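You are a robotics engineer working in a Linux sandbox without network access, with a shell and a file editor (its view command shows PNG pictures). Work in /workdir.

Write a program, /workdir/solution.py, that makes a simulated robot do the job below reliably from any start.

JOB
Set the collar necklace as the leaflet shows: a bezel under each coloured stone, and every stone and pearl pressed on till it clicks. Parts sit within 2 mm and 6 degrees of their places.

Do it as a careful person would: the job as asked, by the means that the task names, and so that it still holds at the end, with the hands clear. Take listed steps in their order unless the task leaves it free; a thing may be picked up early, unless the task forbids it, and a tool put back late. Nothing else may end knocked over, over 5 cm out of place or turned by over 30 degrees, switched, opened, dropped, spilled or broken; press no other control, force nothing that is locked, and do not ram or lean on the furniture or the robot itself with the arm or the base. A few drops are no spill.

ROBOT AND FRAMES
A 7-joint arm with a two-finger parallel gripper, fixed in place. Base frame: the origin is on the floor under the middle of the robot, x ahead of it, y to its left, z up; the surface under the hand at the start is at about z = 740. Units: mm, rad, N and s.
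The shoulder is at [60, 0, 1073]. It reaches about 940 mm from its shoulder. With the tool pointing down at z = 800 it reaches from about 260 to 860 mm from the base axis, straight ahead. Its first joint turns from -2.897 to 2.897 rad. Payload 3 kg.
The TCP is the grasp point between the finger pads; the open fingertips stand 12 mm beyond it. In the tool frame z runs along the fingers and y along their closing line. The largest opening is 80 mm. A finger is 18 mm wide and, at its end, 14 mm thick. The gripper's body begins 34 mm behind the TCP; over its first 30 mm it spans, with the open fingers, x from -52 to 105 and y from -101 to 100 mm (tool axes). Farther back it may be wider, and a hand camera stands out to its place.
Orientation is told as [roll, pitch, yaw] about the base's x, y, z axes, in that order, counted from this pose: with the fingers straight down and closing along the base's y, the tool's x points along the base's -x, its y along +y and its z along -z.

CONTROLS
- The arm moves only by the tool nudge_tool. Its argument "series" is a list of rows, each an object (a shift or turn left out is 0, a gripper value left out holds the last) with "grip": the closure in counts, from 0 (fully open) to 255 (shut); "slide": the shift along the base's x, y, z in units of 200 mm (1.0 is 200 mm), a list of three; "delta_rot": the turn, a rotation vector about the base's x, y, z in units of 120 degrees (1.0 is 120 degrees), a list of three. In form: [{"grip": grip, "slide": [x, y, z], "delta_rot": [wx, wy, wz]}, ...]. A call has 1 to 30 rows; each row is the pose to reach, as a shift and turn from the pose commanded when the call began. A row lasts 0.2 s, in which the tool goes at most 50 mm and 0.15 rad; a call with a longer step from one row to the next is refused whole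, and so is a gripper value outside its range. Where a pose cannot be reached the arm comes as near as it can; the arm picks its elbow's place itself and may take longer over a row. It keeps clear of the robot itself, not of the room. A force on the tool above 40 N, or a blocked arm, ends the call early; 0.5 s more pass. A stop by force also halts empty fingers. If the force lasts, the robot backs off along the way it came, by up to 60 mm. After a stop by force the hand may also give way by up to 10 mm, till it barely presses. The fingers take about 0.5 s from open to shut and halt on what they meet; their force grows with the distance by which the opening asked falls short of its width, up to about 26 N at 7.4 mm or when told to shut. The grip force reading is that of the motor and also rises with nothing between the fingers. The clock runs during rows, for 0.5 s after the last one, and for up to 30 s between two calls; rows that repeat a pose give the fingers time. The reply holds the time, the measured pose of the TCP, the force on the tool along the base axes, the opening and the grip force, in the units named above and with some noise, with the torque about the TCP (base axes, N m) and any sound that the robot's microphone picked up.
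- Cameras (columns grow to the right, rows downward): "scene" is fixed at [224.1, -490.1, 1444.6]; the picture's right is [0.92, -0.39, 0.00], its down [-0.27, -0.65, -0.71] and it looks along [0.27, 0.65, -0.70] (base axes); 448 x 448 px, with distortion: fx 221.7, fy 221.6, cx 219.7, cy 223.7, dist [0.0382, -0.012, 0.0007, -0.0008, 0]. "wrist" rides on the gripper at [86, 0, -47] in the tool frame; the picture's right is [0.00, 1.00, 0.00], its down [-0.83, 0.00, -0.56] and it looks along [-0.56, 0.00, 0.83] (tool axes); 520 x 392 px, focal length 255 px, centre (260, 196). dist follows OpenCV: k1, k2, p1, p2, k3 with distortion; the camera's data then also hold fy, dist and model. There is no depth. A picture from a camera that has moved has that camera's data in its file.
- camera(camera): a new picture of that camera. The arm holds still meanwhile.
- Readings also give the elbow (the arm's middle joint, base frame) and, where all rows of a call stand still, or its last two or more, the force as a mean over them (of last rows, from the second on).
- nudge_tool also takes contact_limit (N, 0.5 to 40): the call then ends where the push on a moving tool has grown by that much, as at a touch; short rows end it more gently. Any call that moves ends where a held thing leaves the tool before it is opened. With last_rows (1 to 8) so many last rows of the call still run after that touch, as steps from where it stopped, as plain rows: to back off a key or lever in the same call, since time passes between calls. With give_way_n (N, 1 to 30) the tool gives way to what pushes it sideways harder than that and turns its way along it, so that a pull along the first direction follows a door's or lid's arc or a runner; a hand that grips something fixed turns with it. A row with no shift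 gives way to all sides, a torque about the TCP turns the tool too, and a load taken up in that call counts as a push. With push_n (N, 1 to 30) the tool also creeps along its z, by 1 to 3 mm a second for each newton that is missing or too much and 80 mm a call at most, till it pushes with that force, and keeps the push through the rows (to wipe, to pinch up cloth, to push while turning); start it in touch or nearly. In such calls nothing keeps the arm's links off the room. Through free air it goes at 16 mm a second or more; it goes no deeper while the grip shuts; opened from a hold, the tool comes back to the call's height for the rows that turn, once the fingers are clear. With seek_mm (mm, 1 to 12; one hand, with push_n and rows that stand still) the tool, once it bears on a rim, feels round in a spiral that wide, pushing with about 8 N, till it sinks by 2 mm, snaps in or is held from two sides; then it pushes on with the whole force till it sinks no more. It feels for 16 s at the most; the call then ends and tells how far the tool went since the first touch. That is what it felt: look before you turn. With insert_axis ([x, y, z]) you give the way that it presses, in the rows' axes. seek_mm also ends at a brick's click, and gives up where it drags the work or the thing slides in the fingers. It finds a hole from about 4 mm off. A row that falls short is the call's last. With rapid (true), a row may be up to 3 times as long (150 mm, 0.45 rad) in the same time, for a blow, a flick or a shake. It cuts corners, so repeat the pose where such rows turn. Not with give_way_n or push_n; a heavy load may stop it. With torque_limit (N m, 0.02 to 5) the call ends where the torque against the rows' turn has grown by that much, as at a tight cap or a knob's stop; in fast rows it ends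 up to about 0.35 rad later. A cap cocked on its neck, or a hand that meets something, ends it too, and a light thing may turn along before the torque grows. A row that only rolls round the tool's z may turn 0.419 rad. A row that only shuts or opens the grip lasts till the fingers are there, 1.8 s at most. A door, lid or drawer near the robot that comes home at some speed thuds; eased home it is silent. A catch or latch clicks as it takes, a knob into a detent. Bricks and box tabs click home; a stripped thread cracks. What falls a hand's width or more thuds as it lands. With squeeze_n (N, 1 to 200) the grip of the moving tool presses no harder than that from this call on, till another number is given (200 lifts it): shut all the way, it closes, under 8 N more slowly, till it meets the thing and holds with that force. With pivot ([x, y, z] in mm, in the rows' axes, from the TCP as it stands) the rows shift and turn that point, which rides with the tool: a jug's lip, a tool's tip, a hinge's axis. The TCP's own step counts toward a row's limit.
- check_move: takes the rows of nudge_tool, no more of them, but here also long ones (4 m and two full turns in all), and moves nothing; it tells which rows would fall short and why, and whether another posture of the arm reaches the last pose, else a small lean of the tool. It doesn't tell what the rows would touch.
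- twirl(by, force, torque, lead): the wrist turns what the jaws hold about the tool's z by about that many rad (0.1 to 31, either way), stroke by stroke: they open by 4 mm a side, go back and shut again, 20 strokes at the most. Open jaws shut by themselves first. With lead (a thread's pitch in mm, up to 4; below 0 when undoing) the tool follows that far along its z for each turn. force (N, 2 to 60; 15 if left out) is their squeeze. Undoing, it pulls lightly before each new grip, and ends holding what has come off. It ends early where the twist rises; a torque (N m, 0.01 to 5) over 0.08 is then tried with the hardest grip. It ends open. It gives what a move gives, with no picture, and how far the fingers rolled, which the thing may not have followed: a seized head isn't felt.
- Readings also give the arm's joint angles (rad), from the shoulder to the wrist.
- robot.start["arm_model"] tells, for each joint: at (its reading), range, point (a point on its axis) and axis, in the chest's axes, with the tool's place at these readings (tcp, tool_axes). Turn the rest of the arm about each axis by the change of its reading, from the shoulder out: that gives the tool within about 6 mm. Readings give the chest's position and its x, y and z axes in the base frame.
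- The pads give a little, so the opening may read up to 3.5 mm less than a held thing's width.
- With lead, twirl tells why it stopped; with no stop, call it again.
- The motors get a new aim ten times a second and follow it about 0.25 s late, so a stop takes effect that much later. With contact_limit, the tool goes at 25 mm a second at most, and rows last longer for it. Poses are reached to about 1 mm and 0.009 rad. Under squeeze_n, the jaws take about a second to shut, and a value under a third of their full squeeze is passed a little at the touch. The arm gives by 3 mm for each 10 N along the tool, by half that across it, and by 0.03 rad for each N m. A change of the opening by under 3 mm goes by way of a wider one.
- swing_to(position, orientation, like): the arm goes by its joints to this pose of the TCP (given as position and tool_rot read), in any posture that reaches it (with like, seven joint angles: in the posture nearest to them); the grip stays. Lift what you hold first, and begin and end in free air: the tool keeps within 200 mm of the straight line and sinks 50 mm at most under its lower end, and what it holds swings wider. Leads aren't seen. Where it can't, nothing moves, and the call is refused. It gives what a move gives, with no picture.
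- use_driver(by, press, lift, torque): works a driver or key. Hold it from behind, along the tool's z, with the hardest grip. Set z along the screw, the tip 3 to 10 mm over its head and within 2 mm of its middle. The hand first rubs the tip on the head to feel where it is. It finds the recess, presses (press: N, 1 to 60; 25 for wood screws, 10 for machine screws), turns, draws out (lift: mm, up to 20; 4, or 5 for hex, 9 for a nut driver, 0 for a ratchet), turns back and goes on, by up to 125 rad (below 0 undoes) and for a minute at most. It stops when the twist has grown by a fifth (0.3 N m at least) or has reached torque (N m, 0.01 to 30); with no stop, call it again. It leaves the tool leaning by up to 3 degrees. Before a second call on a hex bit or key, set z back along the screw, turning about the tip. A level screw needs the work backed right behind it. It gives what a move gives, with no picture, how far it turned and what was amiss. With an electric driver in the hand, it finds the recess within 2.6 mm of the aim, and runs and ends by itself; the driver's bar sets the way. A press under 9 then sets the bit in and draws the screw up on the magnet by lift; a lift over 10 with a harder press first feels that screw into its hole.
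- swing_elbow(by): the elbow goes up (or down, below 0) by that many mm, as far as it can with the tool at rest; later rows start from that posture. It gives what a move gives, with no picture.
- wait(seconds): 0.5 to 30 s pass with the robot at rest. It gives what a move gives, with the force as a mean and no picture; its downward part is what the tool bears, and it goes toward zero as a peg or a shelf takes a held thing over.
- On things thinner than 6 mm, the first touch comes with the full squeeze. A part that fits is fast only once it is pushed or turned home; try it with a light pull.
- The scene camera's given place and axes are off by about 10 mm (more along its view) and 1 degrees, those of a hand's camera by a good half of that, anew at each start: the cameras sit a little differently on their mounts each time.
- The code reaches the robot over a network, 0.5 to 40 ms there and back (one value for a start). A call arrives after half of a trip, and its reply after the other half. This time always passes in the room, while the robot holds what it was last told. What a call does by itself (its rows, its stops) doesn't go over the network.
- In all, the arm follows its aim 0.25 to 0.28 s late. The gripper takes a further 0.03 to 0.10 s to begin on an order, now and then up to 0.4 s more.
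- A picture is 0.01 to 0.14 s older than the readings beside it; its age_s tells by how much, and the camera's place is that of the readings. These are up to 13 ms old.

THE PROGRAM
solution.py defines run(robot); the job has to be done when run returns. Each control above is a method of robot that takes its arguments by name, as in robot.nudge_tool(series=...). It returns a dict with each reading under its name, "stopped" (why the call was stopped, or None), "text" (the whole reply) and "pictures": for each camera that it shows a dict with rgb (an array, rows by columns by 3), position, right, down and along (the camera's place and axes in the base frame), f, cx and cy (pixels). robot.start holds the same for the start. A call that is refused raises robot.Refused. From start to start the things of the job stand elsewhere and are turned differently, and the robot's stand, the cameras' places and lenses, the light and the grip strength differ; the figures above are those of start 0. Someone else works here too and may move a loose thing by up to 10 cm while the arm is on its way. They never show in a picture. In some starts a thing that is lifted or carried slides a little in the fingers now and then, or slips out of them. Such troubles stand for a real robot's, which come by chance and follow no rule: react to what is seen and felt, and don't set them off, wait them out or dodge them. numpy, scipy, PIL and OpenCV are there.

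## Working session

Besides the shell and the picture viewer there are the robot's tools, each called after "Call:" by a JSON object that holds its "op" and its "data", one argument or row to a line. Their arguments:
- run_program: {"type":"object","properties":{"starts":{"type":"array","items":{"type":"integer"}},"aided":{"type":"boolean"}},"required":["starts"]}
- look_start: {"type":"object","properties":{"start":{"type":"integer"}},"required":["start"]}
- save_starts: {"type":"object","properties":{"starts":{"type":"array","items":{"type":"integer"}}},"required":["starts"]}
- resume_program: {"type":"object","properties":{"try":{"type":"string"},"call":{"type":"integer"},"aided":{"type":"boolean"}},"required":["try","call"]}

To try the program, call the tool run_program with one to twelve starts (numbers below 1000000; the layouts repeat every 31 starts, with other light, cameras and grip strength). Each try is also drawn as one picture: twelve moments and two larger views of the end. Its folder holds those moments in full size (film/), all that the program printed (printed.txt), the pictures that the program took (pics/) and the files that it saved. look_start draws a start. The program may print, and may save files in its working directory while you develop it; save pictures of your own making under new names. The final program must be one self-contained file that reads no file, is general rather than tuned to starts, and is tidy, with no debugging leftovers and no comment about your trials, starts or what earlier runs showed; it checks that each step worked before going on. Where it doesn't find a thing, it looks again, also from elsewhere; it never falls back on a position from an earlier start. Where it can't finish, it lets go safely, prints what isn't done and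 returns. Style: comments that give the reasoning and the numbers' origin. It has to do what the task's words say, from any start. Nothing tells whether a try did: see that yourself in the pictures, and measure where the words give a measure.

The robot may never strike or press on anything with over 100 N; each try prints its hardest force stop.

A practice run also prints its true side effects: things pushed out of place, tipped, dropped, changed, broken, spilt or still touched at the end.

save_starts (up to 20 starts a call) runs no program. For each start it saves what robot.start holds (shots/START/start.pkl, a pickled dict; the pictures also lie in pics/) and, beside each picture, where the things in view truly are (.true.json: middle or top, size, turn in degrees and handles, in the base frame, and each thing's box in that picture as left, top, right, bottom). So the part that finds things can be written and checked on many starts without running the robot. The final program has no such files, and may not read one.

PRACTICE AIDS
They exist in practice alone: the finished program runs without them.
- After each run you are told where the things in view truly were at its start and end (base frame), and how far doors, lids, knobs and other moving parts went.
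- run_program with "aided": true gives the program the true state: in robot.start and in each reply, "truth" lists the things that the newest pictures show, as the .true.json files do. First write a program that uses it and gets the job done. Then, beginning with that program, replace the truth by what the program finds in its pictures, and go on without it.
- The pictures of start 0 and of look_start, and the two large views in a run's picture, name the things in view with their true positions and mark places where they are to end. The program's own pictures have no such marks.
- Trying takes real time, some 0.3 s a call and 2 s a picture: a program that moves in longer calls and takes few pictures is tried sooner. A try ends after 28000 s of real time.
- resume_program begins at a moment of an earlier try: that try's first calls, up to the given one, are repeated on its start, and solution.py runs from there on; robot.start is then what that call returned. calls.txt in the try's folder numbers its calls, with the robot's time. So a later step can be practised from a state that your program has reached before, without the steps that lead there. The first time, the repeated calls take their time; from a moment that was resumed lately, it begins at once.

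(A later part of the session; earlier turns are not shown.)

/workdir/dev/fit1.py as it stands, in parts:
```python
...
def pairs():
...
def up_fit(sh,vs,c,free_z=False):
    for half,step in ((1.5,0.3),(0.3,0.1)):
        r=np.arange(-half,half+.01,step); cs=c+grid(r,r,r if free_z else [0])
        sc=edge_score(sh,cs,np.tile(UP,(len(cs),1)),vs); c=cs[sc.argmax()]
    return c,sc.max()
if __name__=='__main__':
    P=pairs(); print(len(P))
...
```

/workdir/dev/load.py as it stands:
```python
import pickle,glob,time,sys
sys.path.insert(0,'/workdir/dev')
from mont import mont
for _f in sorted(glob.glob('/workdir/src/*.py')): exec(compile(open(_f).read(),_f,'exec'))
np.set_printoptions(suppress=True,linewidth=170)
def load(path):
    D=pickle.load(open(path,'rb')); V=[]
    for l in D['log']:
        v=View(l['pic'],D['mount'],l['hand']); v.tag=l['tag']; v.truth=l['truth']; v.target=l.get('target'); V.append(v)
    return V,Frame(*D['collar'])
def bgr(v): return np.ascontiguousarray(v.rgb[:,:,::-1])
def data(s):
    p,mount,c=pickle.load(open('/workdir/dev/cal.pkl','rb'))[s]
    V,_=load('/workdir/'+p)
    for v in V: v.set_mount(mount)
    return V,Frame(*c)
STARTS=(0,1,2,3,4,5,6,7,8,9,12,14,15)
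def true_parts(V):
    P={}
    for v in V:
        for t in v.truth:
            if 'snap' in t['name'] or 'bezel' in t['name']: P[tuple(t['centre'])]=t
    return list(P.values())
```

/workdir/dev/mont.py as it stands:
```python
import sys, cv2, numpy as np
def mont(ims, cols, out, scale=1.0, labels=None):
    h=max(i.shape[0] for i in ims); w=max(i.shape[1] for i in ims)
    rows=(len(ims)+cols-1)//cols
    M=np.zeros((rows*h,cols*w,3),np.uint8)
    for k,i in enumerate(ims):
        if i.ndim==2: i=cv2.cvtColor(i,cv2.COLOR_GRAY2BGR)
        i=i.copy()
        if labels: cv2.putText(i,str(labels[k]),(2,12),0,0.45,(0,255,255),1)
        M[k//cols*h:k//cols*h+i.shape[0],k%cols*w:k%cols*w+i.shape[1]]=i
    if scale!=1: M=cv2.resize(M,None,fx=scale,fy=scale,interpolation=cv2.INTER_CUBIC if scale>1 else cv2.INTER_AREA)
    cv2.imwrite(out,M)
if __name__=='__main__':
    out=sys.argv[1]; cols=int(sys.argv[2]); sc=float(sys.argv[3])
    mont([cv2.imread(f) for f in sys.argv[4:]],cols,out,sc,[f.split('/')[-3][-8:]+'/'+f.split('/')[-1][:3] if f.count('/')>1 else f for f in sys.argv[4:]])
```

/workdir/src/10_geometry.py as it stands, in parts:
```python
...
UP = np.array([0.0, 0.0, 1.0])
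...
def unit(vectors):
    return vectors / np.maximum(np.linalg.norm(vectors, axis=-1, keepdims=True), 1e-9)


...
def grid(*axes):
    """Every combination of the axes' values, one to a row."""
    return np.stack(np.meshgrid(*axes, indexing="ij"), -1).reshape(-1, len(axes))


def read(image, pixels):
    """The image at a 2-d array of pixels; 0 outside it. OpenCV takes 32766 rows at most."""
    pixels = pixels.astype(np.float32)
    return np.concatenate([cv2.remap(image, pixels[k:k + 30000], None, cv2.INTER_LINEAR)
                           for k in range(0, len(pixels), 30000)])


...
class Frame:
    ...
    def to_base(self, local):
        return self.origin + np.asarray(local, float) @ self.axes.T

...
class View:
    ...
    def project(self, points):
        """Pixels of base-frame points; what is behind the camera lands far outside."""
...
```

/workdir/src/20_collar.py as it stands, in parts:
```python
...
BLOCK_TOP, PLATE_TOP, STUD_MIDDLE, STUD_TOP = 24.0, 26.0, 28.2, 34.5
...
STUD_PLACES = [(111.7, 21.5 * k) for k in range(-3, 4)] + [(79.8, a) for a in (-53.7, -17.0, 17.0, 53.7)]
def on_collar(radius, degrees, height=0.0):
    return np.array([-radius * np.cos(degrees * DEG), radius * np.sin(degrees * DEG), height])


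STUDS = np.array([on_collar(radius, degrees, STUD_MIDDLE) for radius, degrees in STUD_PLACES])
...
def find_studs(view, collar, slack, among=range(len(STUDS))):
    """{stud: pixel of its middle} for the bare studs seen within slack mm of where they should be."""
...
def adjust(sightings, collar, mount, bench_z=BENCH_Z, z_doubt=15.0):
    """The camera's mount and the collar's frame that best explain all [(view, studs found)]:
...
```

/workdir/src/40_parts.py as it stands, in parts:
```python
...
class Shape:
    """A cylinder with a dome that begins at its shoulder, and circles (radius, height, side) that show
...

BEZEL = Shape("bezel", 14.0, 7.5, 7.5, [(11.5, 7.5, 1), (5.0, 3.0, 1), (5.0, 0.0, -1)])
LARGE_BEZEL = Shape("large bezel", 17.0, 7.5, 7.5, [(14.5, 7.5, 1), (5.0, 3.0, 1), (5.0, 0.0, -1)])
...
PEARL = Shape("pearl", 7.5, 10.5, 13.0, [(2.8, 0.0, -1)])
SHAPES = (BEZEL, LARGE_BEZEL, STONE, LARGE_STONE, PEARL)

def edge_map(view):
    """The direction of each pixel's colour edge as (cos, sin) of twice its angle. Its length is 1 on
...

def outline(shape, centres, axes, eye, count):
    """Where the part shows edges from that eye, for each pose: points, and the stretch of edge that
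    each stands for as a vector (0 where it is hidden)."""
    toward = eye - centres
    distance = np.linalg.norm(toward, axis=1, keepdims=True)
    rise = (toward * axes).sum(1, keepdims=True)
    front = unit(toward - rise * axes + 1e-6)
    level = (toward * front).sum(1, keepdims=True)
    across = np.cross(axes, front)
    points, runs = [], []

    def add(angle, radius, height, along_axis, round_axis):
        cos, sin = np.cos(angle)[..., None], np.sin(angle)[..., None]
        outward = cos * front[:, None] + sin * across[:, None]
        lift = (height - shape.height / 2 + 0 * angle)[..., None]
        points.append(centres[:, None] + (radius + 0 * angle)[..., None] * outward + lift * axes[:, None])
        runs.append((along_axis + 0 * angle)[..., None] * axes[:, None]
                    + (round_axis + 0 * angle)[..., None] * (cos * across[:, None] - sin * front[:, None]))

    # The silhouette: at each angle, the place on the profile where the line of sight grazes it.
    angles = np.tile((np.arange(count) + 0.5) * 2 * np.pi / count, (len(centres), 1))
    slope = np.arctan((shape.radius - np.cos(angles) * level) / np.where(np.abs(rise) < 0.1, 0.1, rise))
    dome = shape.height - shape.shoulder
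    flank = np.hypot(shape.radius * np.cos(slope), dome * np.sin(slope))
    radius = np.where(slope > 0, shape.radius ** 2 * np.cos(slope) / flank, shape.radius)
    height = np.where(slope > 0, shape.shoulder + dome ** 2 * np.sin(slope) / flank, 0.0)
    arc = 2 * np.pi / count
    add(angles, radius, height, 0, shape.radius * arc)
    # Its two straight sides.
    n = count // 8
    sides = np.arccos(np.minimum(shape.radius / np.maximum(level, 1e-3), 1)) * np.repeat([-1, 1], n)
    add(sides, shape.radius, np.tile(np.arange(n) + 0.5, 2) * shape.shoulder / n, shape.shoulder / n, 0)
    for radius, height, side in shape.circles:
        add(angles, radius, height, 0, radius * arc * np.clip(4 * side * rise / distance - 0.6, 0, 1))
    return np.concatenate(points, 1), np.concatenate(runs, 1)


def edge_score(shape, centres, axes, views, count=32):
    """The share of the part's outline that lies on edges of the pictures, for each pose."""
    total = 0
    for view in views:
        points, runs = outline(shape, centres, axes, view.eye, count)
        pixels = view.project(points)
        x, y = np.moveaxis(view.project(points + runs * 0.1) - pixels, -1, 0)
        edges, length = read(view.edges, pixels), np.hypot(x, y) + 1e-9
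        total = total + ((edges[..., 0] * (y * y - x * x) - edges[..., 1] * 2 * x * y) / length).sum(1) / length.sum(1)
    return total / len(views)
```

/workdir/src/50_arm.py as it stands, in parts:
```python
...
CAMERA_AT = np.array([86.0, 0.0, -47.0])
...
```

View /workdir/view/a.png

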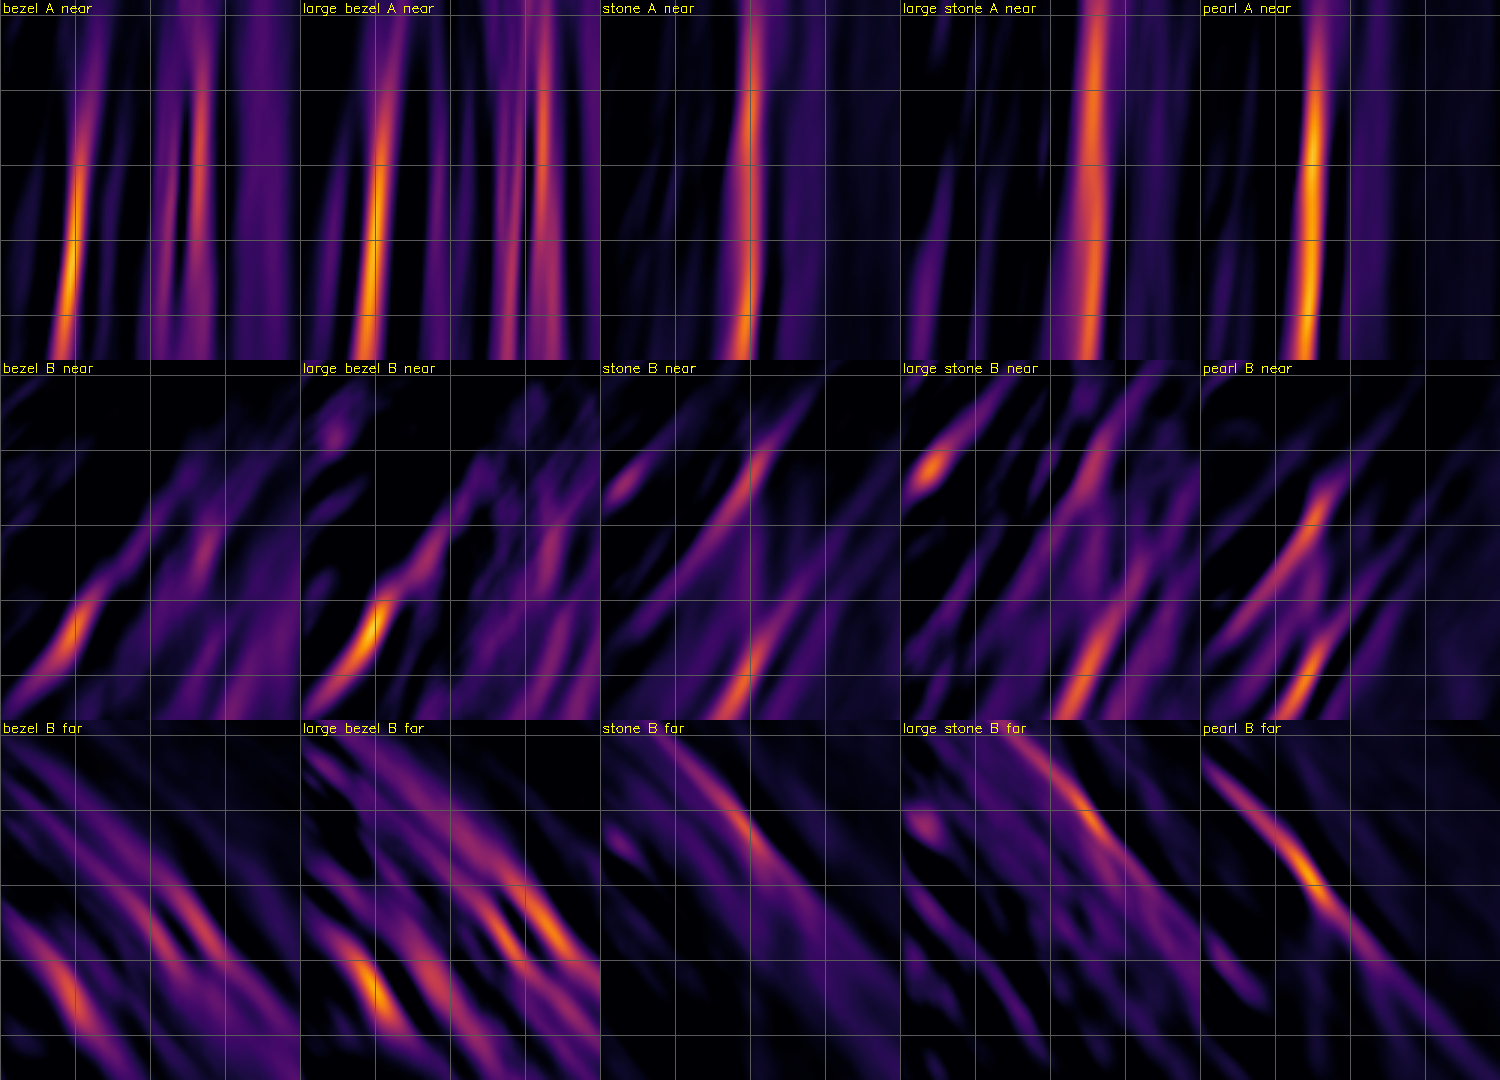

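```bash
cd /workdir; python3 - <<'E'
s=open('src/40_parts.py').read()
a=s.index('def outline('); b=s.index('def edge_score(')
s=s[:a]+'''def outline(shape, centres, axes, eye, count):
    """Where the part shows edges from that eye, for each pose: points, and the stretch of edge that
    each stands for as a vector (0 where it is hidden). It is worked out with x toward the eye."""
    toward = eye - centres
    rise = (toward * axes).sum(1, keepdims=True)
    front = unit(toward - rise * axes + 1e-6)
    level = np.maximum((toward * front).sum(1, keepdims=True), 1e-3)
    radius, dome = shape.radius, shape.height - shape.shoulder + 1e-6
    # The line of sight grazes the wall at x = wall, and the dome (a paraboloid) at x = brow.
    wall = np.minimum(radius ** 2 / level, radius)
    brow = np.clip(-rise * radius ** 2 / (2 * dome * level), -radius, radius)
    angles = (np.arange(count) + 0.5) * 2 * np.pi / count
    cos, sin, n = np.cos(angles), np.sin(angles), count // 8

    def circle(r, height, weight):
        arc = weight * r * 2 * np.pi / count
        return r * cos, r * sin, height, -sin * arc, cos * arc, 0

    # A crease inside the silhouette is fainter than the silhouette, and counts half.
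    near = radius * cos > wall
    pieces = [circle(radius, shape.shoulder, np.where(near, np.where(brow > wall, 1, 0.5), radius * cos > brow)),
              circle(radius, 0, np.where(near, np.where(rise > 0, 1, 0.5), rise < 0))]
    pieces += [circle(r, height, np.clip(4 * side * rise / np.hypot(rise, level) - 0.6, 0, 1))
               for r, height, side in shape.circles]
    pieces.append((wall, np.sqrt(radius ** 2 - wall ** 2) * np.repeat([-1, 1], n),
                   np.tile(np.arange(n) + 0.5, 2) * shape.shoulder / n, 0, 0, shape.shoulder / n))
    step = np.sqrt(radius ** 2 - brow ** 2) / n
    y = (np.arange(-n, n) + 0.5) * step
    pieces.append((brow, y, shape.height - dome * (brow ** 2 + y ** 2) / radius ** 2,
                   0, step, -2 * dome * y * step / radius ** 2))
    local = np.concatenate([np.stack(np.broadcast_arrays(*piece, rise)[:6], -1) for piece in pieces], 1)
    frames = np.stack([front, np.cross(axes, front), axes], 1)
    return (centres - axes * shape.height / 2)[:, None] + local[..., :3] @ frames, local[..., 3:] @ frames


'''+s[b:]
a=s.index('BEZEL = Shape'); b=s.index('SHAPES =')
s=s[:a]+'''BEZEL = Shape("bezel", 13.7, 7.0, 7.0, [(11.0, 7.0, 1), (4.9, 2.8, 1), (4.9, 0.0, -1)])
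LARGE_BEZEL = Shape("large bezel", 16.6, 7.0, 7.0, [(13.9, 7.0, 1), (4.9, 2.8, 1), (4.9, 0.0, -1)])
STONE = Shape("stone", 9.8, 13.8, 17.0, [(2.8, 0.0, -1)])
LARGE_STONE = Shape("large stone", 12.7, 14.4, 18.0, [(2.8, 0.0, -1)])
PEARL = Shape("pearl", 7.35, 10.4, 13.0, [(2.8, 0.0, -1)])
'''+s[b:]
open('src/40_parts.py','w').write(s)
E
cat > /tmp/a.py <<'E'
exec(open('dev/fit1.py').read().split("if __name__")[0])
P=pairs(); R={}
for s,t,sh,vs,C in P:
    if t['tilt']: continue
    c0=np.array(t['centre'],float); c0[2]=t['foot_top_z'][0]+sh.height/2
    c,sc=up_fit(sh,vs,c0,True); ca,_=up_fit(sh,vs[:1],c0); cb,_=up_fit(sh,vs[1:],c0)
    mv=[np.linalg.norm(v.given[0]-v.hand[0]-v.hand[1]@CAMERA_AT) for v in vs]
    R.setdefault(s,[]).append(np.r_[(c-c0)@C.axes,((ca-c0)@C.axes)[:2],((cb-c0)@C.axes)[:2],sc,mv]); R.setdefault(sh.name,[]).append(R[s][-1])
for k in list(STARTS)+[s.name for s in SHAPES]:
    E=np.array(R[k]); print(k,len(E),E.mean(0).round(2),E.std(0).round(2))
E
python3 /tmp/a.py
```

```text
0 8 [ 0.07 -0.28 -0.14  0.04 -0.43 -0.02 -0.12  0.62  0.32  0.25] [0.32 0.28 0.54 0.25 0.34 0.26 0.25 0.11 0.13 0.09]
1 8 [ 0.36  0.55 -0.04  0.36  0.56  0.35  0.5   0.64  0.4   0.31] [0.28 0.23 0.6  0.25 0.24 0.3  0.29 0.1  0.1  0.12]
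2 9 [ 0.32  0.72 -0.66  0.17  0.71 -0.2   0.73  0.6   0.27  0.23] [0.34 0.4  0.92 0.3  0.48 0.58 0.31 0.17 0.18 0.1 ]
3 15 [ 0.51  0.01 -0.11  0.43  0.08  0.47  0.07  0.57  0.49  0.48] [0.48 0.22 0.68 0.43 0.22 0.5  0.2  0.11 0.17 0.18]
4 10 [ 0.11 -0.33 -0.42  0.02 -0.45 -0.25 -0.22  0.57  0.28  0.29] [0.46 0.2  0.72 0.28 0.23 0.31 0.24 0.11 0.1  0.16]
5 10 [ 0.96 -0.46 -0.67  0.73 -0.69  0.46 -0.2   0.55  0.51  0.46] [0.34 0.36 0.45 0.3  0.33 0.28 0.43 0.09 0.1  0.16]
6 8 [ 0.64  0.07 -0.29  0.57 -0.02  0.41  0.19  0.61  0.38  0.38] [0.47 0.25 0.4  0.49 0.31 0.49 0.27 0.11 0.06 0.13]
7 10 [ 0.26 -0.46 -0.71  0.06 -0.45 -0.28 -0.43  0.59  0.35  0.32] [0.36 0.47 0.56 0.33 0.58 0.54 0.35 0.14 0.16 0.14]
8 8 [ 0.64  0.74 -0.34  0.55  0.83  0.45  0.64  0.63  0.52  0.55] [0.55 0.23 0.36 0.61 0.25 0.38 0.19 0.13 0.18 0.2 ]
9 7 [ 0.03  0.19 -0.26 -0.08  0.08 -0.14  0.28  0.57  0.28  0.3 ] [0.69 0.36 1.09 0.59 0.46 0.35 0.34 0.18 0.12 0.11]
12 12 [ 0.14 -0.06 -0.67  0.01 -0.04 -0.41 -0.18  0.63  0.4   0.39] [0.32 0.35 0.34 0.3  0.33 0.33 0.52 0.1  0.19 0.21]
14 9 [ 0.2   0.13 -0.54  0.08  0.22  0.02 -0.01  0.59  0.37  0.39] [0.54 0.34 0.9  0.31 0.37 0.4  0.34 0.09 0.15 0.11]
15 8 [ 0.12  1.12 -1.32 -0.4   1.32 -1.23  0.46  0.46  0.37  0.51] [0.34 0.43 0.81 0.45 0.46 0.92 0.34 0.1  0.14 0.18]
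bezel 32 [ 0.56  0.16 -0.99  0.27  0.14 -0.16  0.15  0.47  0.38  0.4 ] [0.51 0.67 0.64 0.55 0.73 0.75 0.51 0.07 0.15 0.18]
large bezel 7 [ 0.64 -0.05 -0.71  0.44 -0.03  0.25 -0.02  0.5   0.33  0.38] [0.31 0.35 0.46 0.34 0.43 0.44 0.27 0.03 0.12 0.15]
stone 37 [ 0.24  0.1  -0.3   0.17  0.1  -0.02  0.1   0.58  0.42  0.37] [0.53 0.51 0.69 0.48 0.64 0.57 0.42 0.09 0.18 0.23]
large stone 6 [-0.07  0.11 -0.23 -0.2   0.16 -0.13 -0.03  0.57  0.42  0.36] [0.48 0.39 0.75 0.33 0.39 0.14 0.46 0.03 0.11 0.16]
pearl 40 [ 0.28  0.11 -0.2   0.21  0.06  0.09  0.11  0.71  0.37  0.38] [0.42 0.58 0.67 0.44 0.66 0.67 0.52 0.1  0.18 0.15]
```

```bash
cd /workdir; cat > /tmp/a.py <<'E'
exec(open('dev/load.py').read())
ims=[]
for s in (15,8,0):
    V,C=data(s); vs=[v for v in V if v.tag=='cal']
    for v in vs:
        f=find_studs(v,C,3)
        print(s,np.array([np.r_[(v.project(C.to_base(STUDS[k]))-p)] for k,p in f.items()]).T.round(1).tolist())
        for k in (1,8):
            p=v.project(C.to_base(STUDS[k])); h=14
            im=cv2.resize(cv2.getRectSubPix(bgr(v),(2*h,2*h),tuple(map(float,p))),None,fx=5,fy=5,interpolation=cv2.INTER_CUBIC); ims.append(im)
mont(ims,12,'view/a.png')
D=pickle.load(open('runs/009_start15/data.pkl','rb')); print({k:v for k,v in D['log'][2]['pic'].items() if k!='rgb'})
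E
python3 /tmp/a.py
```

```text
15 [[0.0, -0.3, 0.1, -0.4, 0.4, 0.2, 0.4, -0.2, 0.3, 0.1, 0.4], [0.1, 0.2, 0.1, -1.4, 0.2, 0.6, 0.5, 0.0, -0.2, 0.1, 0.4]]
15 [[-0.7, -0.5, -0.6, -0.8, -0.4, -0.9, -0.8, -0.5], [-0.3, 0.5, 0.5, 0.2, 0.5, 0.1, 0.4, 0.1]]
15 [[0.4, 0.2, 0.2, 0.2, 0.2, 0.9, 0.9, 0.3, -0.1, 0.1, 0.4], [1.1, 0.0, -0.0, -0.0, 0.1, 0.3, 0.0, 0.1, 0.6, -0.2, -0.1]]
15 [[0.3, -0.0, -0.2, -0.1, 0.0, -0.2, 0.0, 0.6, 0.1, 0.3, 0.1], [-0.1, -0.1, -0.3, -0.7, -1.4, -1.2, -1.9, -0.4, -1.0, -0.7, -1.5]]
15 [[-0.5, -0.3, 0.0, -0.3, -0.1, 0.0, 0.2, 0.2, 0.4, 0.1, 0.0], [0.8, 1.4, 0.6, -0.1, -0.4, -0.4, -0.4, 1.0, 0.1, -0.3, -0.1]]
15 [[0.0, -0.4, 0.0, 0.1, -0.2, -0.5, -0.4, 1.1, -0.1, -0.1, -0.3], [-0.7, 0.2, -0.2, 0.4, 0.5, 0.1, -0.1, -0.2, 0.0, 0.2, -0.4]]
8 [[-0.1, -0.1, -0.0, 0.3, 0.5, 0.6, 0.4, 0.1, 0.1, 0.7, 0.2], [0.7, 0.7, 0.7, 0.5, 0.1, 0.8, 0.7, 0.4, 0.9, 0.7, 0.7]]
8 [[-0.2, -0.1, -0.6, -0.2, 0.7, -0.2, -0.2, 0.3, 0.3], [-0.1, 0.1, 0.1, -0.1, -0.3, 0.1, 0.4, -0.2, -0.2]]
8 [[-0.1, 0.0, -0.0, -0.5, -0.6, 0.1, -0.3, -0.1, -0.4, -0.4, -0.5], [0.0, -0.2, -0.2, 0.2, 0.2, 0.5, 0.2, -0.1, 0.4, 0.2, -0.1]]
8 [[0.4, 0.1, 0.0, 0.2, 0.5, 0.3, -0.1, 0.3, 0.3, 0.5, 0.1], [-0.2, -0.3, -0.0, 0.2, -0.8, -0.1, -0.7, -0.2, -0.3, -0.1, -0.6]]
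8 [[0.1, 0.3, 0.1, -0.1, 0.1, -0.1, 0.1, 0.4, 0.4, 0.2, 0.1], [0.1, 0.6, 0.5, -0.3, -0.7, -0.5, -0.3, 0.3, -0.3, -0.2, -0.3]]
8 [[-0.9, -0.8, -0.8, -0.4, -0.4, -0.5, -0.3, -0.2, -0.5, 0.0, -0.3], [-0.5, -0.5, -0.6, 0.0, 0.2, 0.1, -0.3, -0.3, -0.5, 0.4, -0.0]]
0 [[-0.4, -0.4, -0.3, -0.1, 0.1, 0.3, 0.2, -0.3, -0.3, 0.2, 0.2], [0.2, 0.2, 0.3, 0.1, 0.1, 0.3, -0.1, -0.1, 0.3, 0.1, -0.0]]
0 [[0.4, -0.1, 0.1, 0.0, 0.3, -0.0, -0.1, -0.4, -0.0], [-0.1, 0.1, 0.5, 0.0, 0.1, 0.0, 0.7, -1.2, -0.0]]
0 [[0.5, 0.4, 0.2, 0.1, 0.3, 0.6, -0.0, 0.2, 0.2, -0.1, -0.0], [-0.5, -0.4, -0.3, -0.1, 0.2, 0.3, 0.1, -0.4, -0.1, -0.3, -0.6]]
0 [[-0.4, -0.6, -0.6, -0.4, -0.1, -0.3, -0.4, -0.3, -0.3, -0.2, -0.3], [-0.1, -0.4, -0.2, 0.2, -0.7, -0.5, -0.6, -0.2, -0.3, 0.0, -0.4]]
0 [[0.1, -0.2, -0.1, -0.4, -0.2, -0.2, -0.1, 0.4, 0.1, -0.0, 0.1], [0.7, 1.2, 0.9, 0.3, 0.1, 0.1, -0.1, 0.7, 0.2, 0.3, -0.1]]
0 [[-0.0, 0.1, 0.6, 0.6, 0.4, 0.0, 0.1, 0.2, 0.2, 0.6, 0.4], [-0.8, -0.4, -0.8, -0.1, 0.4, 0.2, 0.1, -0.4, -0.3, 0.4, 0.3]]
{'position': array([381.8, 467.3, 960. ]), 'right': array([ 0.2512,  0.9679, -0.0046]), 'down': array([ 0.9385, -0.2423,  0.246 ]), 'along': array([ 0.237 , -0.0661, -0.9692]), 'f': 254.7, 'cx': 260.0, 'cy': 196.0, 'age_s': 0.122}
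```

View /workdir/view/a.png

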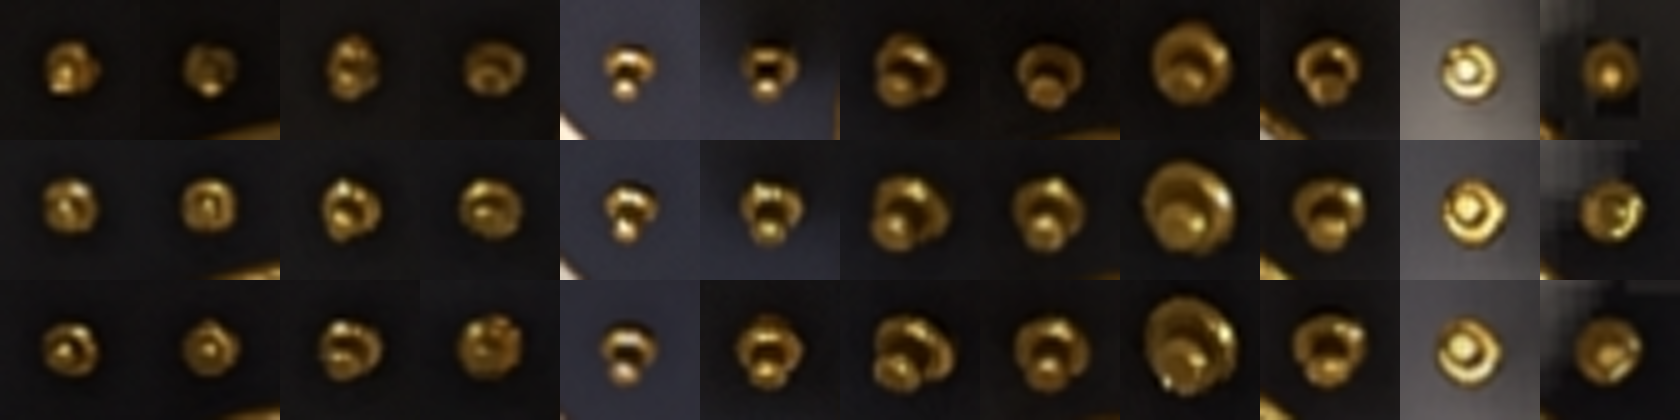

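```bash
cd /workdir; cat > dev/recal2.py <<'E'
exec(open('dev/fit1.py').read().split("if __name__")[0])
def stud_outline(foot,eye,rf=4.7,hf=1.6,rb=2.5,hb=6.0):
    ray=unit(eye-foot); side=unit(np.cross(UP,ray)); front=np.cross(side,UP)
    a=(np.arange(32)+.5)*np.pi/16; cos,sin=np.cos(a)[:,None],np.sin(a)[:,None]
    fl=foot+rf*(cos*front+sin*side)+UP*np.where(cos>0,0,hf); ft=rf*(cos*side-sin*front)
    up=np.cross(ray,side); bl=foot+hb*UP+rb*(cos*up+sin*side); bt=rb*(cos*side-sin*up)
    return np.vstack([fl,bl]),np.vstack([ft,bt])
def fine(view,collar,k,pixel,**kw):
    foot=collar.to_base(on_collar(*STUD_PLACES[k],PLATE_TOP)); pts,runs=stud_outline(foot,view.eye,**kw)
    px=view.project(pts); x,y=(view.project(pts+0.1*runs)-px).T; L=np.hypot(x,y); ref=view.project(collar.to_base(STUDS[k]))
    for half,step in((1.5,.5),(.4,.1)):
        r=np.arange(-half,half+.01,step); G=pixel+grid(r,r)
        e=read(view.edges,px-ref+G[:,None]); sc=((e[...,0]*(y*y-x*x)-e[...,1]*2*x*y)/L).sum(1)/L.sum(); pixel=G[sc.argmax()]
    return pixel,sc.max()
if __name__=='__main__':
    D={}
    for s in STARTS:
        V,C=data(s); vs=[v for v in V if v.tag=='cal']
        for v in vs: v.edges=edge_map(v)
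        D[s]=(C,[(v,find_studs(v,C,3)) for v in vs])
    base=dict(rf=4.7,hf=1.6,rb=2.5,hb=6.0)
    def ev(kw,ss=(0,8,15,3)): return np.mean([fine(v,D[s][0],k,p,**kw)[1] for s in ss for v,f in D[s][1] for k,p in f.items()])
    for it in range(2):
        for key in base:
            c=[(ev({**base,key:base[key]+d}),base[key]+d) for d in (-.6,-.3,0,.3,.6)]; base[key]=max(c)[1]; print(key,np.round(c,3).tolist())
    cal=pickle.load(open('dev/cal.pkl','rb'))
    for s in STARTS:
        C,S=D[s]; S2=[(v,{k:fine(v,C,k,p,**base)[0] for k,p in f.items()}) for v,f in S]
        m,c,e=adjust(S2,C,cal[s][1]); z=c.origin[2]
        m,c,e=adjust(S2,C,cal[s][1],740,.01)
        res=[np.median([v.project(c.to_base(STUDS[k]))-p for k,p in f.items()],0).round(2).tolist() for v,f in S2]
        print(s,round(z,2),round(e,2),(m[:3]-cal[s][1][:3]).round(2),(c.origin-C.origin).round(2),res)
        cal[s]=(cal[s][0],m,np.r_[c.origin,c.yaw])
    pickle.dump(cal,open('dev/cal2.pkl','wb'))
E
python3 dev/recal2.py
```

```text
rf [[0.522, 4.1], [0.534, 4.4], [0.502, 4.7], [0.44, 5.0], [0.374, 5.3]]
hf [[0.538, 1.0], [0.536, 1.3], [0.534, 1.6], [0.53, 1.9], [0.526, 2.2]]
rb [[0.583, 1.9], [0.574, 2.2], [0.538, 2.5], [0.485, 2.8], [0.435, 3.1]]
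hb [[0.596, 5.4], [0.592, 5.7], [0.583, 6.0], [0.569, 6.3], [0.551, 6.6]]
rf [[0.537, 3.8], [0.579, 4.1], [0.596, 4.4], [0.564, 4.7], [0.492, 5.0]]
hf [[0.599, 0.4], [0.598, 0.7], [0.596, 1.0], [0.593, 1.3], [0.589, 1.6]]
rb [[0.575, 1.3], [0.595, 1.6], [0.599, 1.9], [0.581, 2.2], [0.538, 2.5]]
hb [[0.59, 4.8], [0.598, 5.1], [0.599, 5.4], [0.594, 5.7], [0.583, 6.0]]
0 741.49 0.27 [ 0.03 -2.39  1.49] [ 0.06 -0.13  0.  ] [[-0.04, 0.14], [0.08, 0.82], [0.07, -0.64], [-0.3, -0.1], [0.02, -0.03], [0.26, 0.34]]
1 741.8 0.32 [ 0.09 -3.6   1.5 ] [-0.2  -0.02  0.  ] [[-0.01, 0.35], [0.1, 0.65], [-0.47, -0.41], [0.1, 0.19], [0.08, -0.48], [0.17, 0.26]]
2 740.64 0.21 [-0.   -2.88  1.59] [-0.03 -0.04  0.  ] [[0.28, -0.08], [0.4, 1.3], [-0.32, 0.0], [0.07, -0.33], [0.11, -0.07], [-0.75, 0.02]]
3 741.13 0.24 [-0.1  -3.    1.55] [-0.02  0.14  0.  ] [[0.0, -0.24], [0.33, 0.58], [-0.13, -0.18], [0.06, -0.35], [0.05, -0.14], [-0.27, 0.69]]
4 741.21 0.24 [ 0.04 -2.88  1.48] [-0.01 -0.2   0.  ] [[0.15, 0.55], [-0.12, 0.09], [-0.13, -0.08], [-0.08, -0.16], [0.27, -0.34], [-0.1, 0.23]]
5 742.25 0.29 [ 0.09 -2.9   1.49] [-0.14 -0.17  0.  ] [[0.03, 0.43], [0.0, 0.49], [-0.14, -0.32], [-0.03, -0.03], [0.0, -0.51], [0.4, 0.92]]
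6 741.43 0.25 [-0.01 -2.7   1.44] [ 0.07 -0.23  0.  ] [[0.2, 0.2], [-0.19, 0.36], [-0.06, -0.24], [-0.02, -0.01], [0.19, -0.38], [-0.21, 0.36]]
7 741.41 0.22 [ 0.2  -2.48  1.54] [ 0.08 -0.16  0.  ] [[-0.04, -0.15], [0.11, 0.65], [-0.08, -0.08], [0.08, -0.26], [0.03, -0.21], [-0.13, 0.88]]
8 741.43 0.29 [ 0.28 -3.15  1.43] [-0.14 -0.12  0.  ] [[0.18, 0.59], [-0.1, 0.25], [-0.32, -0.09], [0.11, -0.07], [0.2, -0.46], [-0.28, 0.34]]
9 742.6 0.4 [ 0.01 -2.68  1.6 ] [ 0.21 -0.25  0.  ] [[-0.15, -0.28], [0.38, 0.7], [-0.25, -0.56], [0.15, 0.24], [0.39, -1.31], [-0.34, 1.07]]
12 741.79 0.32 [ 0.06 -3.59  1.47] [-0.14 -0.16  0.  ] [[0.07, 0.51], [-0.14, 0.49], [-0.17, -0.17], [0.46, -0.22], [-0.13, -0.48], [0.07, 0.22]]
14 740.91 0.21 [ 0.33 -2.87  1.31] [ 0.14 -0.34  0.  ] [[0.13, 0.24], [-0.21, 0.1], [0.09, -0.04], [-0.01, -0.28], [0.13, -0.2], [-0.14, 0.22]]
15 741.42 0.27 [ 0.08 -2.78  1.64] [ 0.09 -0.14  0.  ] [[0.01, 0.12], [-0.55, 0.75], [0.17, -0.11], [0.04, -0.66], [0.12, -0.16], [-0.17, 0.27]]
```

```bash
cd /workdir; python3 - <<'E'
s=open('dev/recal2.py').read()
s=s.replace("on_collar(*STUD_PLACES[k],PLATE_TOP)","on_collar(*STUD_PLACES[k],27.4)").replace("base=dict(rf=4.7,hf=1.6,rb=2.5,hb=6.0)","base=dict(rf=4.4,hf=0.4,rb=1.9,hb=5.3)").replace("for it in range(2)","for it in range(0)")
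open('dev/recal2.py','w').write(s)
s=open('dev/load.py').read()
s=s.replace("open('/workdir/dev/cal.pkl','rb')","open('/workdir/dev/'+os.environ.get('CAL','cal.pkl'),'rb')").replace("import pickle,","import os,pickle,")
open('dev/load.py','w').write(s)
E
python3 dev/recal2.py; cat > dev/err.py <<'E'
exec(open('dev/fit1.py').read().split("if __name__")[0])
P=pairs(); R={}
for s,t,sh,vs,C in P:
    if t['tilt']: continue
    c0=np.array(t['centre'],float); c0[2]=t['foot_top_z'][0]+sh.height/2
    c,sc=up_fit(sh,vs,c0,True); ca,_=up_fit(sh,vs[:1],c0); cb,_=up_fit(sh,vs[1:],c0)
    R.setdefault(s,[]).append(np.r_[(c-c0)@C.axes,((ca-c0)@C.axes)[:2],((cb-c0)@C.axes)[:2],sc]); R.setdefault(sh.name,[]).append(R[s][-1])
for k in list(STARTS)+[s.name for s in SHAPES]:
    E=np.array(R[k]); print(k,len(E),E.mean(0).round(2),E.std(0).round(2))
E
CAL=cal2.pkl python3 dev/err.py
```

```text
0 740.07 0.24 [-0.12 -1.11  0.48] [ 0.19 -0.15  0.  ] [[-0.03, 0.01], [0.06, 0.32], [0.08, -0.47], [-0.21, -0.08], [-0.04, 0.24], [0.18, -0.23]]
1 740.44 0.19 [ 0.02 -1.78  0.4 ] [-0.11  0.16  0.  ] [[-0.08, 0.19], [0.14, 0.35], [-0.33, -0.16], [0.16, 0.13], [-0.07, -0.09], [0.14, -0.11]]
2 739.2 0.3 [ 0.03 -1.19  0.44] [ 0.07  0.01 -0.  ] [[0.24, -0.28], [0.56, 0.87], [-0.28, 0.13], [0.12, -0.25], [0.08, 0.32], [-0.78, -0.35]]
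3 739.76 0.21 [-0.15 -1.56  0.56] [0.05 0.25 0.  ] [[0.02, -0.37], [0.34, 0.14], [-0.03, 0.13], [0.18, -0.47], [-0.01, 0.23], [-0.35, 0.2]]
4 739.9 0.2 [-0.01 -1.26  0.44] [ 0.09 -0.16  0.  ] [[0.17, 0.39], [-0.02, -0.31], [-0.09, 0.19], [-0.11, -0.15], [0.16, -0.08], [-0.19, -0.06]]
5 740.98 0.21 [ 0.09 -1.26  0.5 ] [-0.06 -0.12  0.  ] [[-0.01, 0.29], [-0.05, 0.0], [0.03, -0.09], [-0.07, -0.07], [-0.16, -0.32], [0.37, 0.38]]
6 740.16 0.18 [-0.03 -1.31  0.47] [ 0.05 -0.08  0.  ] [[0.25, -0.01], [-0.13, 0.1], [-0.07, -0.07], [0.04, 0.06], [0.12, 0.03], [-0.22, -0.03]]
7 740.05 0.19 [ 0.29 -0.93  0.44] [ 0.22 -0.18  0.  ] [[-0.07, -0.36], [0.1, 0.23], [0.04, 0.18], [0.09, -0.23], [-0.02, 0.1], [-0.17, 0.47]]
8 740.13 0.25 [ 0.22 -1.43  0.34] [-0.05 -0.    0.  ] [[0.23, 0.43], [-0.06, -0.08], [-0.29, 0.13], [0.17, -0.09], [0.15, -0.2], [-0.44, -0.12]]
9 741.16 0.33 [ 0.12 -1.12  0.56] [ 0.06 -0.03 -0.  ] [[-0.2, -0.31], [0.4, 0.43], [-0.14, -0.24], [0.2, 0.24], [0.29, -0.81], [-0.28, 1.0]]
12 740.46 0.2 [-0.04 -1.78  0.48] [-0.2   0.03  0.  ] [[0.06, 0.44], [-0.2, 0.08], [-0.14, -0.02], [0.5, -0.18], [-0.18, -0.08], [0.02, -0.19]]
14 739.54 0.2 [ 0.19 -1.26  0.29] [ 0.07 -0.16 -0.  ] [[0.09, 0.1], [-0.14, -0.18], [0.14, 0.3], [0.04, -0.29], [0.04, 0.19], [-0.2, -0.13]]
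15 740.05 0.27 [-0.01 -1.16  0.45] [ 0.01  0.05 -0.  ] [[0.12, -0.07], [-0.57, 0.21], [0.24, 0.24], [0.08, -0.57], [-0.08, 0.08], [-0.35, -0.07]]
0 8 [ 0.04 -0.33 -0.94 -0.12 -0.42 -0.74 -0.23  0.63] [0.31 0.29 0.49 0.28 0.32 0.21 0.23 0.12]
1 8 [ 0.18  0.54 -1.07  0.05  0.51 -0.65  0.58  0.63] [0.26 0.22 0.41 0.28 0.2  0.32 0.28 0.1 ]
2 9 [ 0.19  0.68 -1.2  -0.06  0.64 -0.93  0.72  0.59] [0.34 0.41 0.59 0.32 0.47 0.56 0.27 0.18]
3 15 [ 0.58 -0.06 -1.18  0.15 -0.05 -0.44  0.11  0.57] [0.42 0.22 0.45 0.47 0.26 0.53 0.2  0.11]
4 10 [ 0.03 -0.31 -1.09 -0.16 -0.35 -0.96 -0.26  0.57] [0.49 0.22 0.57 0.31 0.23 0.34 0.25 0.11]
5 10 [ 0.94 -0.38 -1.46  0.51 -0.58 -0.3  -0.17  0.56] [0.37 0.36 0.35 0.3  0.34 0.3  0.41 0.09]
6 8 [ 0.59  0.04 -1.2   0.35 -0.02 -0.49  0.18  0.6 ] [0.57 0.25 0.3  0.5  0.3  0.46 0.25 0.11]
7 10 [ 0.32 -0.25 -1.32 -0.03 -0.15 -0.83 -0.42  0.57] [0.37 0.45 0.49 0.38 0.56 0.55 0.36 0.13]
8 8 [ 0.61  0.73 -1.24  0.29  0.76 -0.33  0.71  0.63] [0.45 0.21 0.36 0.6  0.29 0.32 0.21 0.12]
9 7 [-0.09  0.25 -0.89 -0.19  0.23 -0.93  0.47  0.57] [0.69 0.35 0.98 0.62 0.46 0.44 0.36 0.19]
12 12 [-0.   -0.07 -1.48 -0.28 -0.08 -1.36 -0.14  0.62] [0.33 0.34 0.41 0.32 0.32 0.34 0.48 0.1 ]
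14 9 [ 0.14  0.24 -1.14 -0.12  0.38 -0.63  0.01  0.58] [0.51 0.33 0.68 0.35 0.38 0.42 0.32 0.09]
15 8 [-0.48  0.88 -1.46 -0.67  1.14 -1.37  0.35  0.44] [0.66 0.4  0.56 0.49 0.42 1.04 0.3  0.1 ]
bezel 32 [ 0.42  0.16 -1.54  0.05  0.17 -0.84  0.2   0.46] [0.56 0.62 0.45 0.55 0.66 0.69 0.51 0.08]
large bezel 7 [ 0.55 -0.02 -1.49  0.15  0.04 -0.55  0.04  0.5 ] [0.32 0.31 0.29 0.44 0.39 0.4  0.31 0.03]
stone 37 [ 0.18  0.11 -1.11 -0.06  0.11 -0.81  0.1   0.57] [0.57 0.48 0.59 0.48 0.59 0.54 0.41 0.09]
large stone 6 [-0.2   0.11 -1.02 -0.47  0.2  -1.02  0.03  0.57] [0.41 0.37 0.48 0.34 0.32 0.21 0.52 0.03]
pearl 40 [ 0.22  0.1  -1.05  0.02  0.08 -0.65  0.1   0.7 ] [0.59 0.5  0.5  0.46 0.6  0.59 0.53 0.1 ]
```

```bash
cd /workdir; cat > /tmp/a.py <<'E'
exec(open('dev/load.py').read())
cal=pickle.load(open('dev/cal.pkl','rb'))
rows=[]
for s in STARTS:
    V,C=data(s); D=pickle.load(open(cal[s][0],'rb'))
    o=[]
    for v,l in zip(V,D['log']):
        if v.tag!='cal': continue
        f=find_studs(v,C,3); r=np.median([v.project(C.to_base(STUDS[k]))-p for k,p in f.items()],0)
        d=(v.given[0]-v.hand[0])@v.hand[1]; rv=Rotation.from_matrix(v.hand[1].T@v.given[1]).as_rotvec()
        rows.append(np.r_[l['pic']['age_s'],r,d,rv*1000]); o.append((l['pic']['age_s'],*r.round(1)))
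    print(s,np.array(o).tolist())
R=np.array(rows); print(R.mean(0).round(2),R.std(0).round(2)); print(np.corrcoef(R[:,0],np.hypot(R[:,1],R[:,2]))[0,1])
print(R[:12].round(2))
E
python3 /tmp/a.py
```

```text
0 [[0.018, -0.1, 0.1], [0.042, -0.0, 0.0], [0.038, 0.2, -0.3], [0.039, -0.3, -0.3], [0.019, -0.1, 0.3], [0.043, 0.2, -0.1]]
1 [[0.031, -0.1, 0.2], [0.029, 0.2, 0.5], [0.033, -0.2, -0.2], [0.041, 0.1, 0.0], [0.019, -0.1, -0.3], [0.047, 0.0, -0.0]]
2 [[0.087, 0.3, -0.1], [0.088, 0.4, 0.7], [0.092, -0.2, -0.1], [0.095, 0.1, -0.4], [0.096, 0.0, 0.3], [0.09, -0.7, -0.2]]
3 [[0.041, -0.1, -0.2], [0.048, 0.3, 0.1], [0.043, -0.1, 0.2], [0.024, -0.0, -0.5], [0.042, -0.0, 0.1], [0.041, -0.2, 0.3]]
4 [[0.031, 0.1, 0.5], [0.036, -0.0, -0.1], [0.039, -0.1, 0.2], [0.051, -0.1, -0.4], [0.049, 0.2, -0.0], [0.048, -0.3, 0.1]]
5 [[0.037, -0.0, 0.5], [0.025, -0.1, -0.2], [0.034, 0.1, -0.2], [0.042, -0.1, -0.2], [0.026, 0.0, -0.3], [0.046, 0.2, 0.2]]
6 [[0.047, 0.2, 0.2], [0.044, -0.1, 0.1], [0.021, -0.0, -0.2], [0.017, -0.0, -0.1], [0.024, 0.1, -0.1], [0.021, -0.4, 0.1]]
7 [[0.046, 0.0, -0.3], [0.036, 0.2, 0.2], [0.033, 0.1, 0.0], [0.022, 0.0, -0.5], [0.032, 0.0, 0.0], [0.032, -0.1, 0.2]]
8 [[0.036, 0.2, 0.7], [0.034, -0.2, -0.1], [0.022, -0.3, 0.2], [0.036, 0.3, -0.2], [0.023, 0.1, -0.3], [0.025, -0.4, -0.3]]
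9 [[0.088, -0.2, -0.3], [0.095, 0.3, 0.5], [0.074, -0.4, -0.2], [0.084, 0.1, 0.2], [0.091, 0.2, -0.6], [0.07, -0.3, 0.8]]
12 [[0.045, 0.1, 0.6], [0.038, -0.3, 0.0], [0.042, -0.1, -0.1], [0.047, 0.3, -0.3], [0.039, -0.2, -0.3], [0.04, 0.1, -0.3]]
14 [[0.023, 0.0, 0.1], [0.04, -0.1, 0.0], [0.036, 0.0, 0.1], [0.05, 0.0, -0.6], [0.048, 0.1, -0.2], [0.037, -0.3, 0.1]]
15 [[0.11, 0.1, 0.1], [0.122, -0.6, 0.3], [0.128, 0.2, 0.0], [0.121, 0.0, -0.7], [0.1, 0.0, -0.1], [0.13, -0.1, 0.0]]
[   0.05   -0.02   -0.01   85.73    0.02  -46.92 -467.69 -467.47 1519.59] [0.03 0.21 0.3  0.25 0.22 0.21 1.12 1.18 1.12]
0.2472020599664107
[[   0.02   -0.13    0.14   85.55    0.14  -47.09 -467.11 -467.13 1518.3 ]
 [   0.04   -0.      0.04   85.99   -0.34  -47.14 -468.02 -466.78 1519.18]
 [   0.04    0.2    -0.28   85.62   -0.37  -47.42 -466.25 -467.35 1517.9 ]
 [   0.04   -0.3    -0.25   85.89    0.03  -46.87 -467.41 -466.96 1518.42]
 [   0.02   -0.12    0.26   86.24    0.27  -46.72 -469.04 -466.18 1519.38]
 [   0.04    0.21   -0.11   85.71   -0.06  -46.93 -466.79 -466.79 1516.6 ]
 [   0.03   -0.15    0.2    85.52    0.13  -46.99 -469.71 -466.78 1518.99]
 [   0.03    0.2     0.49   85.82   -0.14  -47.12 -467.81 -464.18 1520.54]
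 [   0.03   -0.21   -0.18   85.77   -0.04  -46.74 -467.47 -467.91 1520.5 ]
 [   0.04    0.11    0.03   86.04    0.22  -47.04 -468.83 -466.55 1520.58]
 [   0.02   -0.1    -0.28   85.65    0.1   -46.91 -469.55 -467.93 1521.52]
 [   0.05    0.01   -0.05   85.86    0.01  -47.25 -470.39 -468.21 1519.56]]
```

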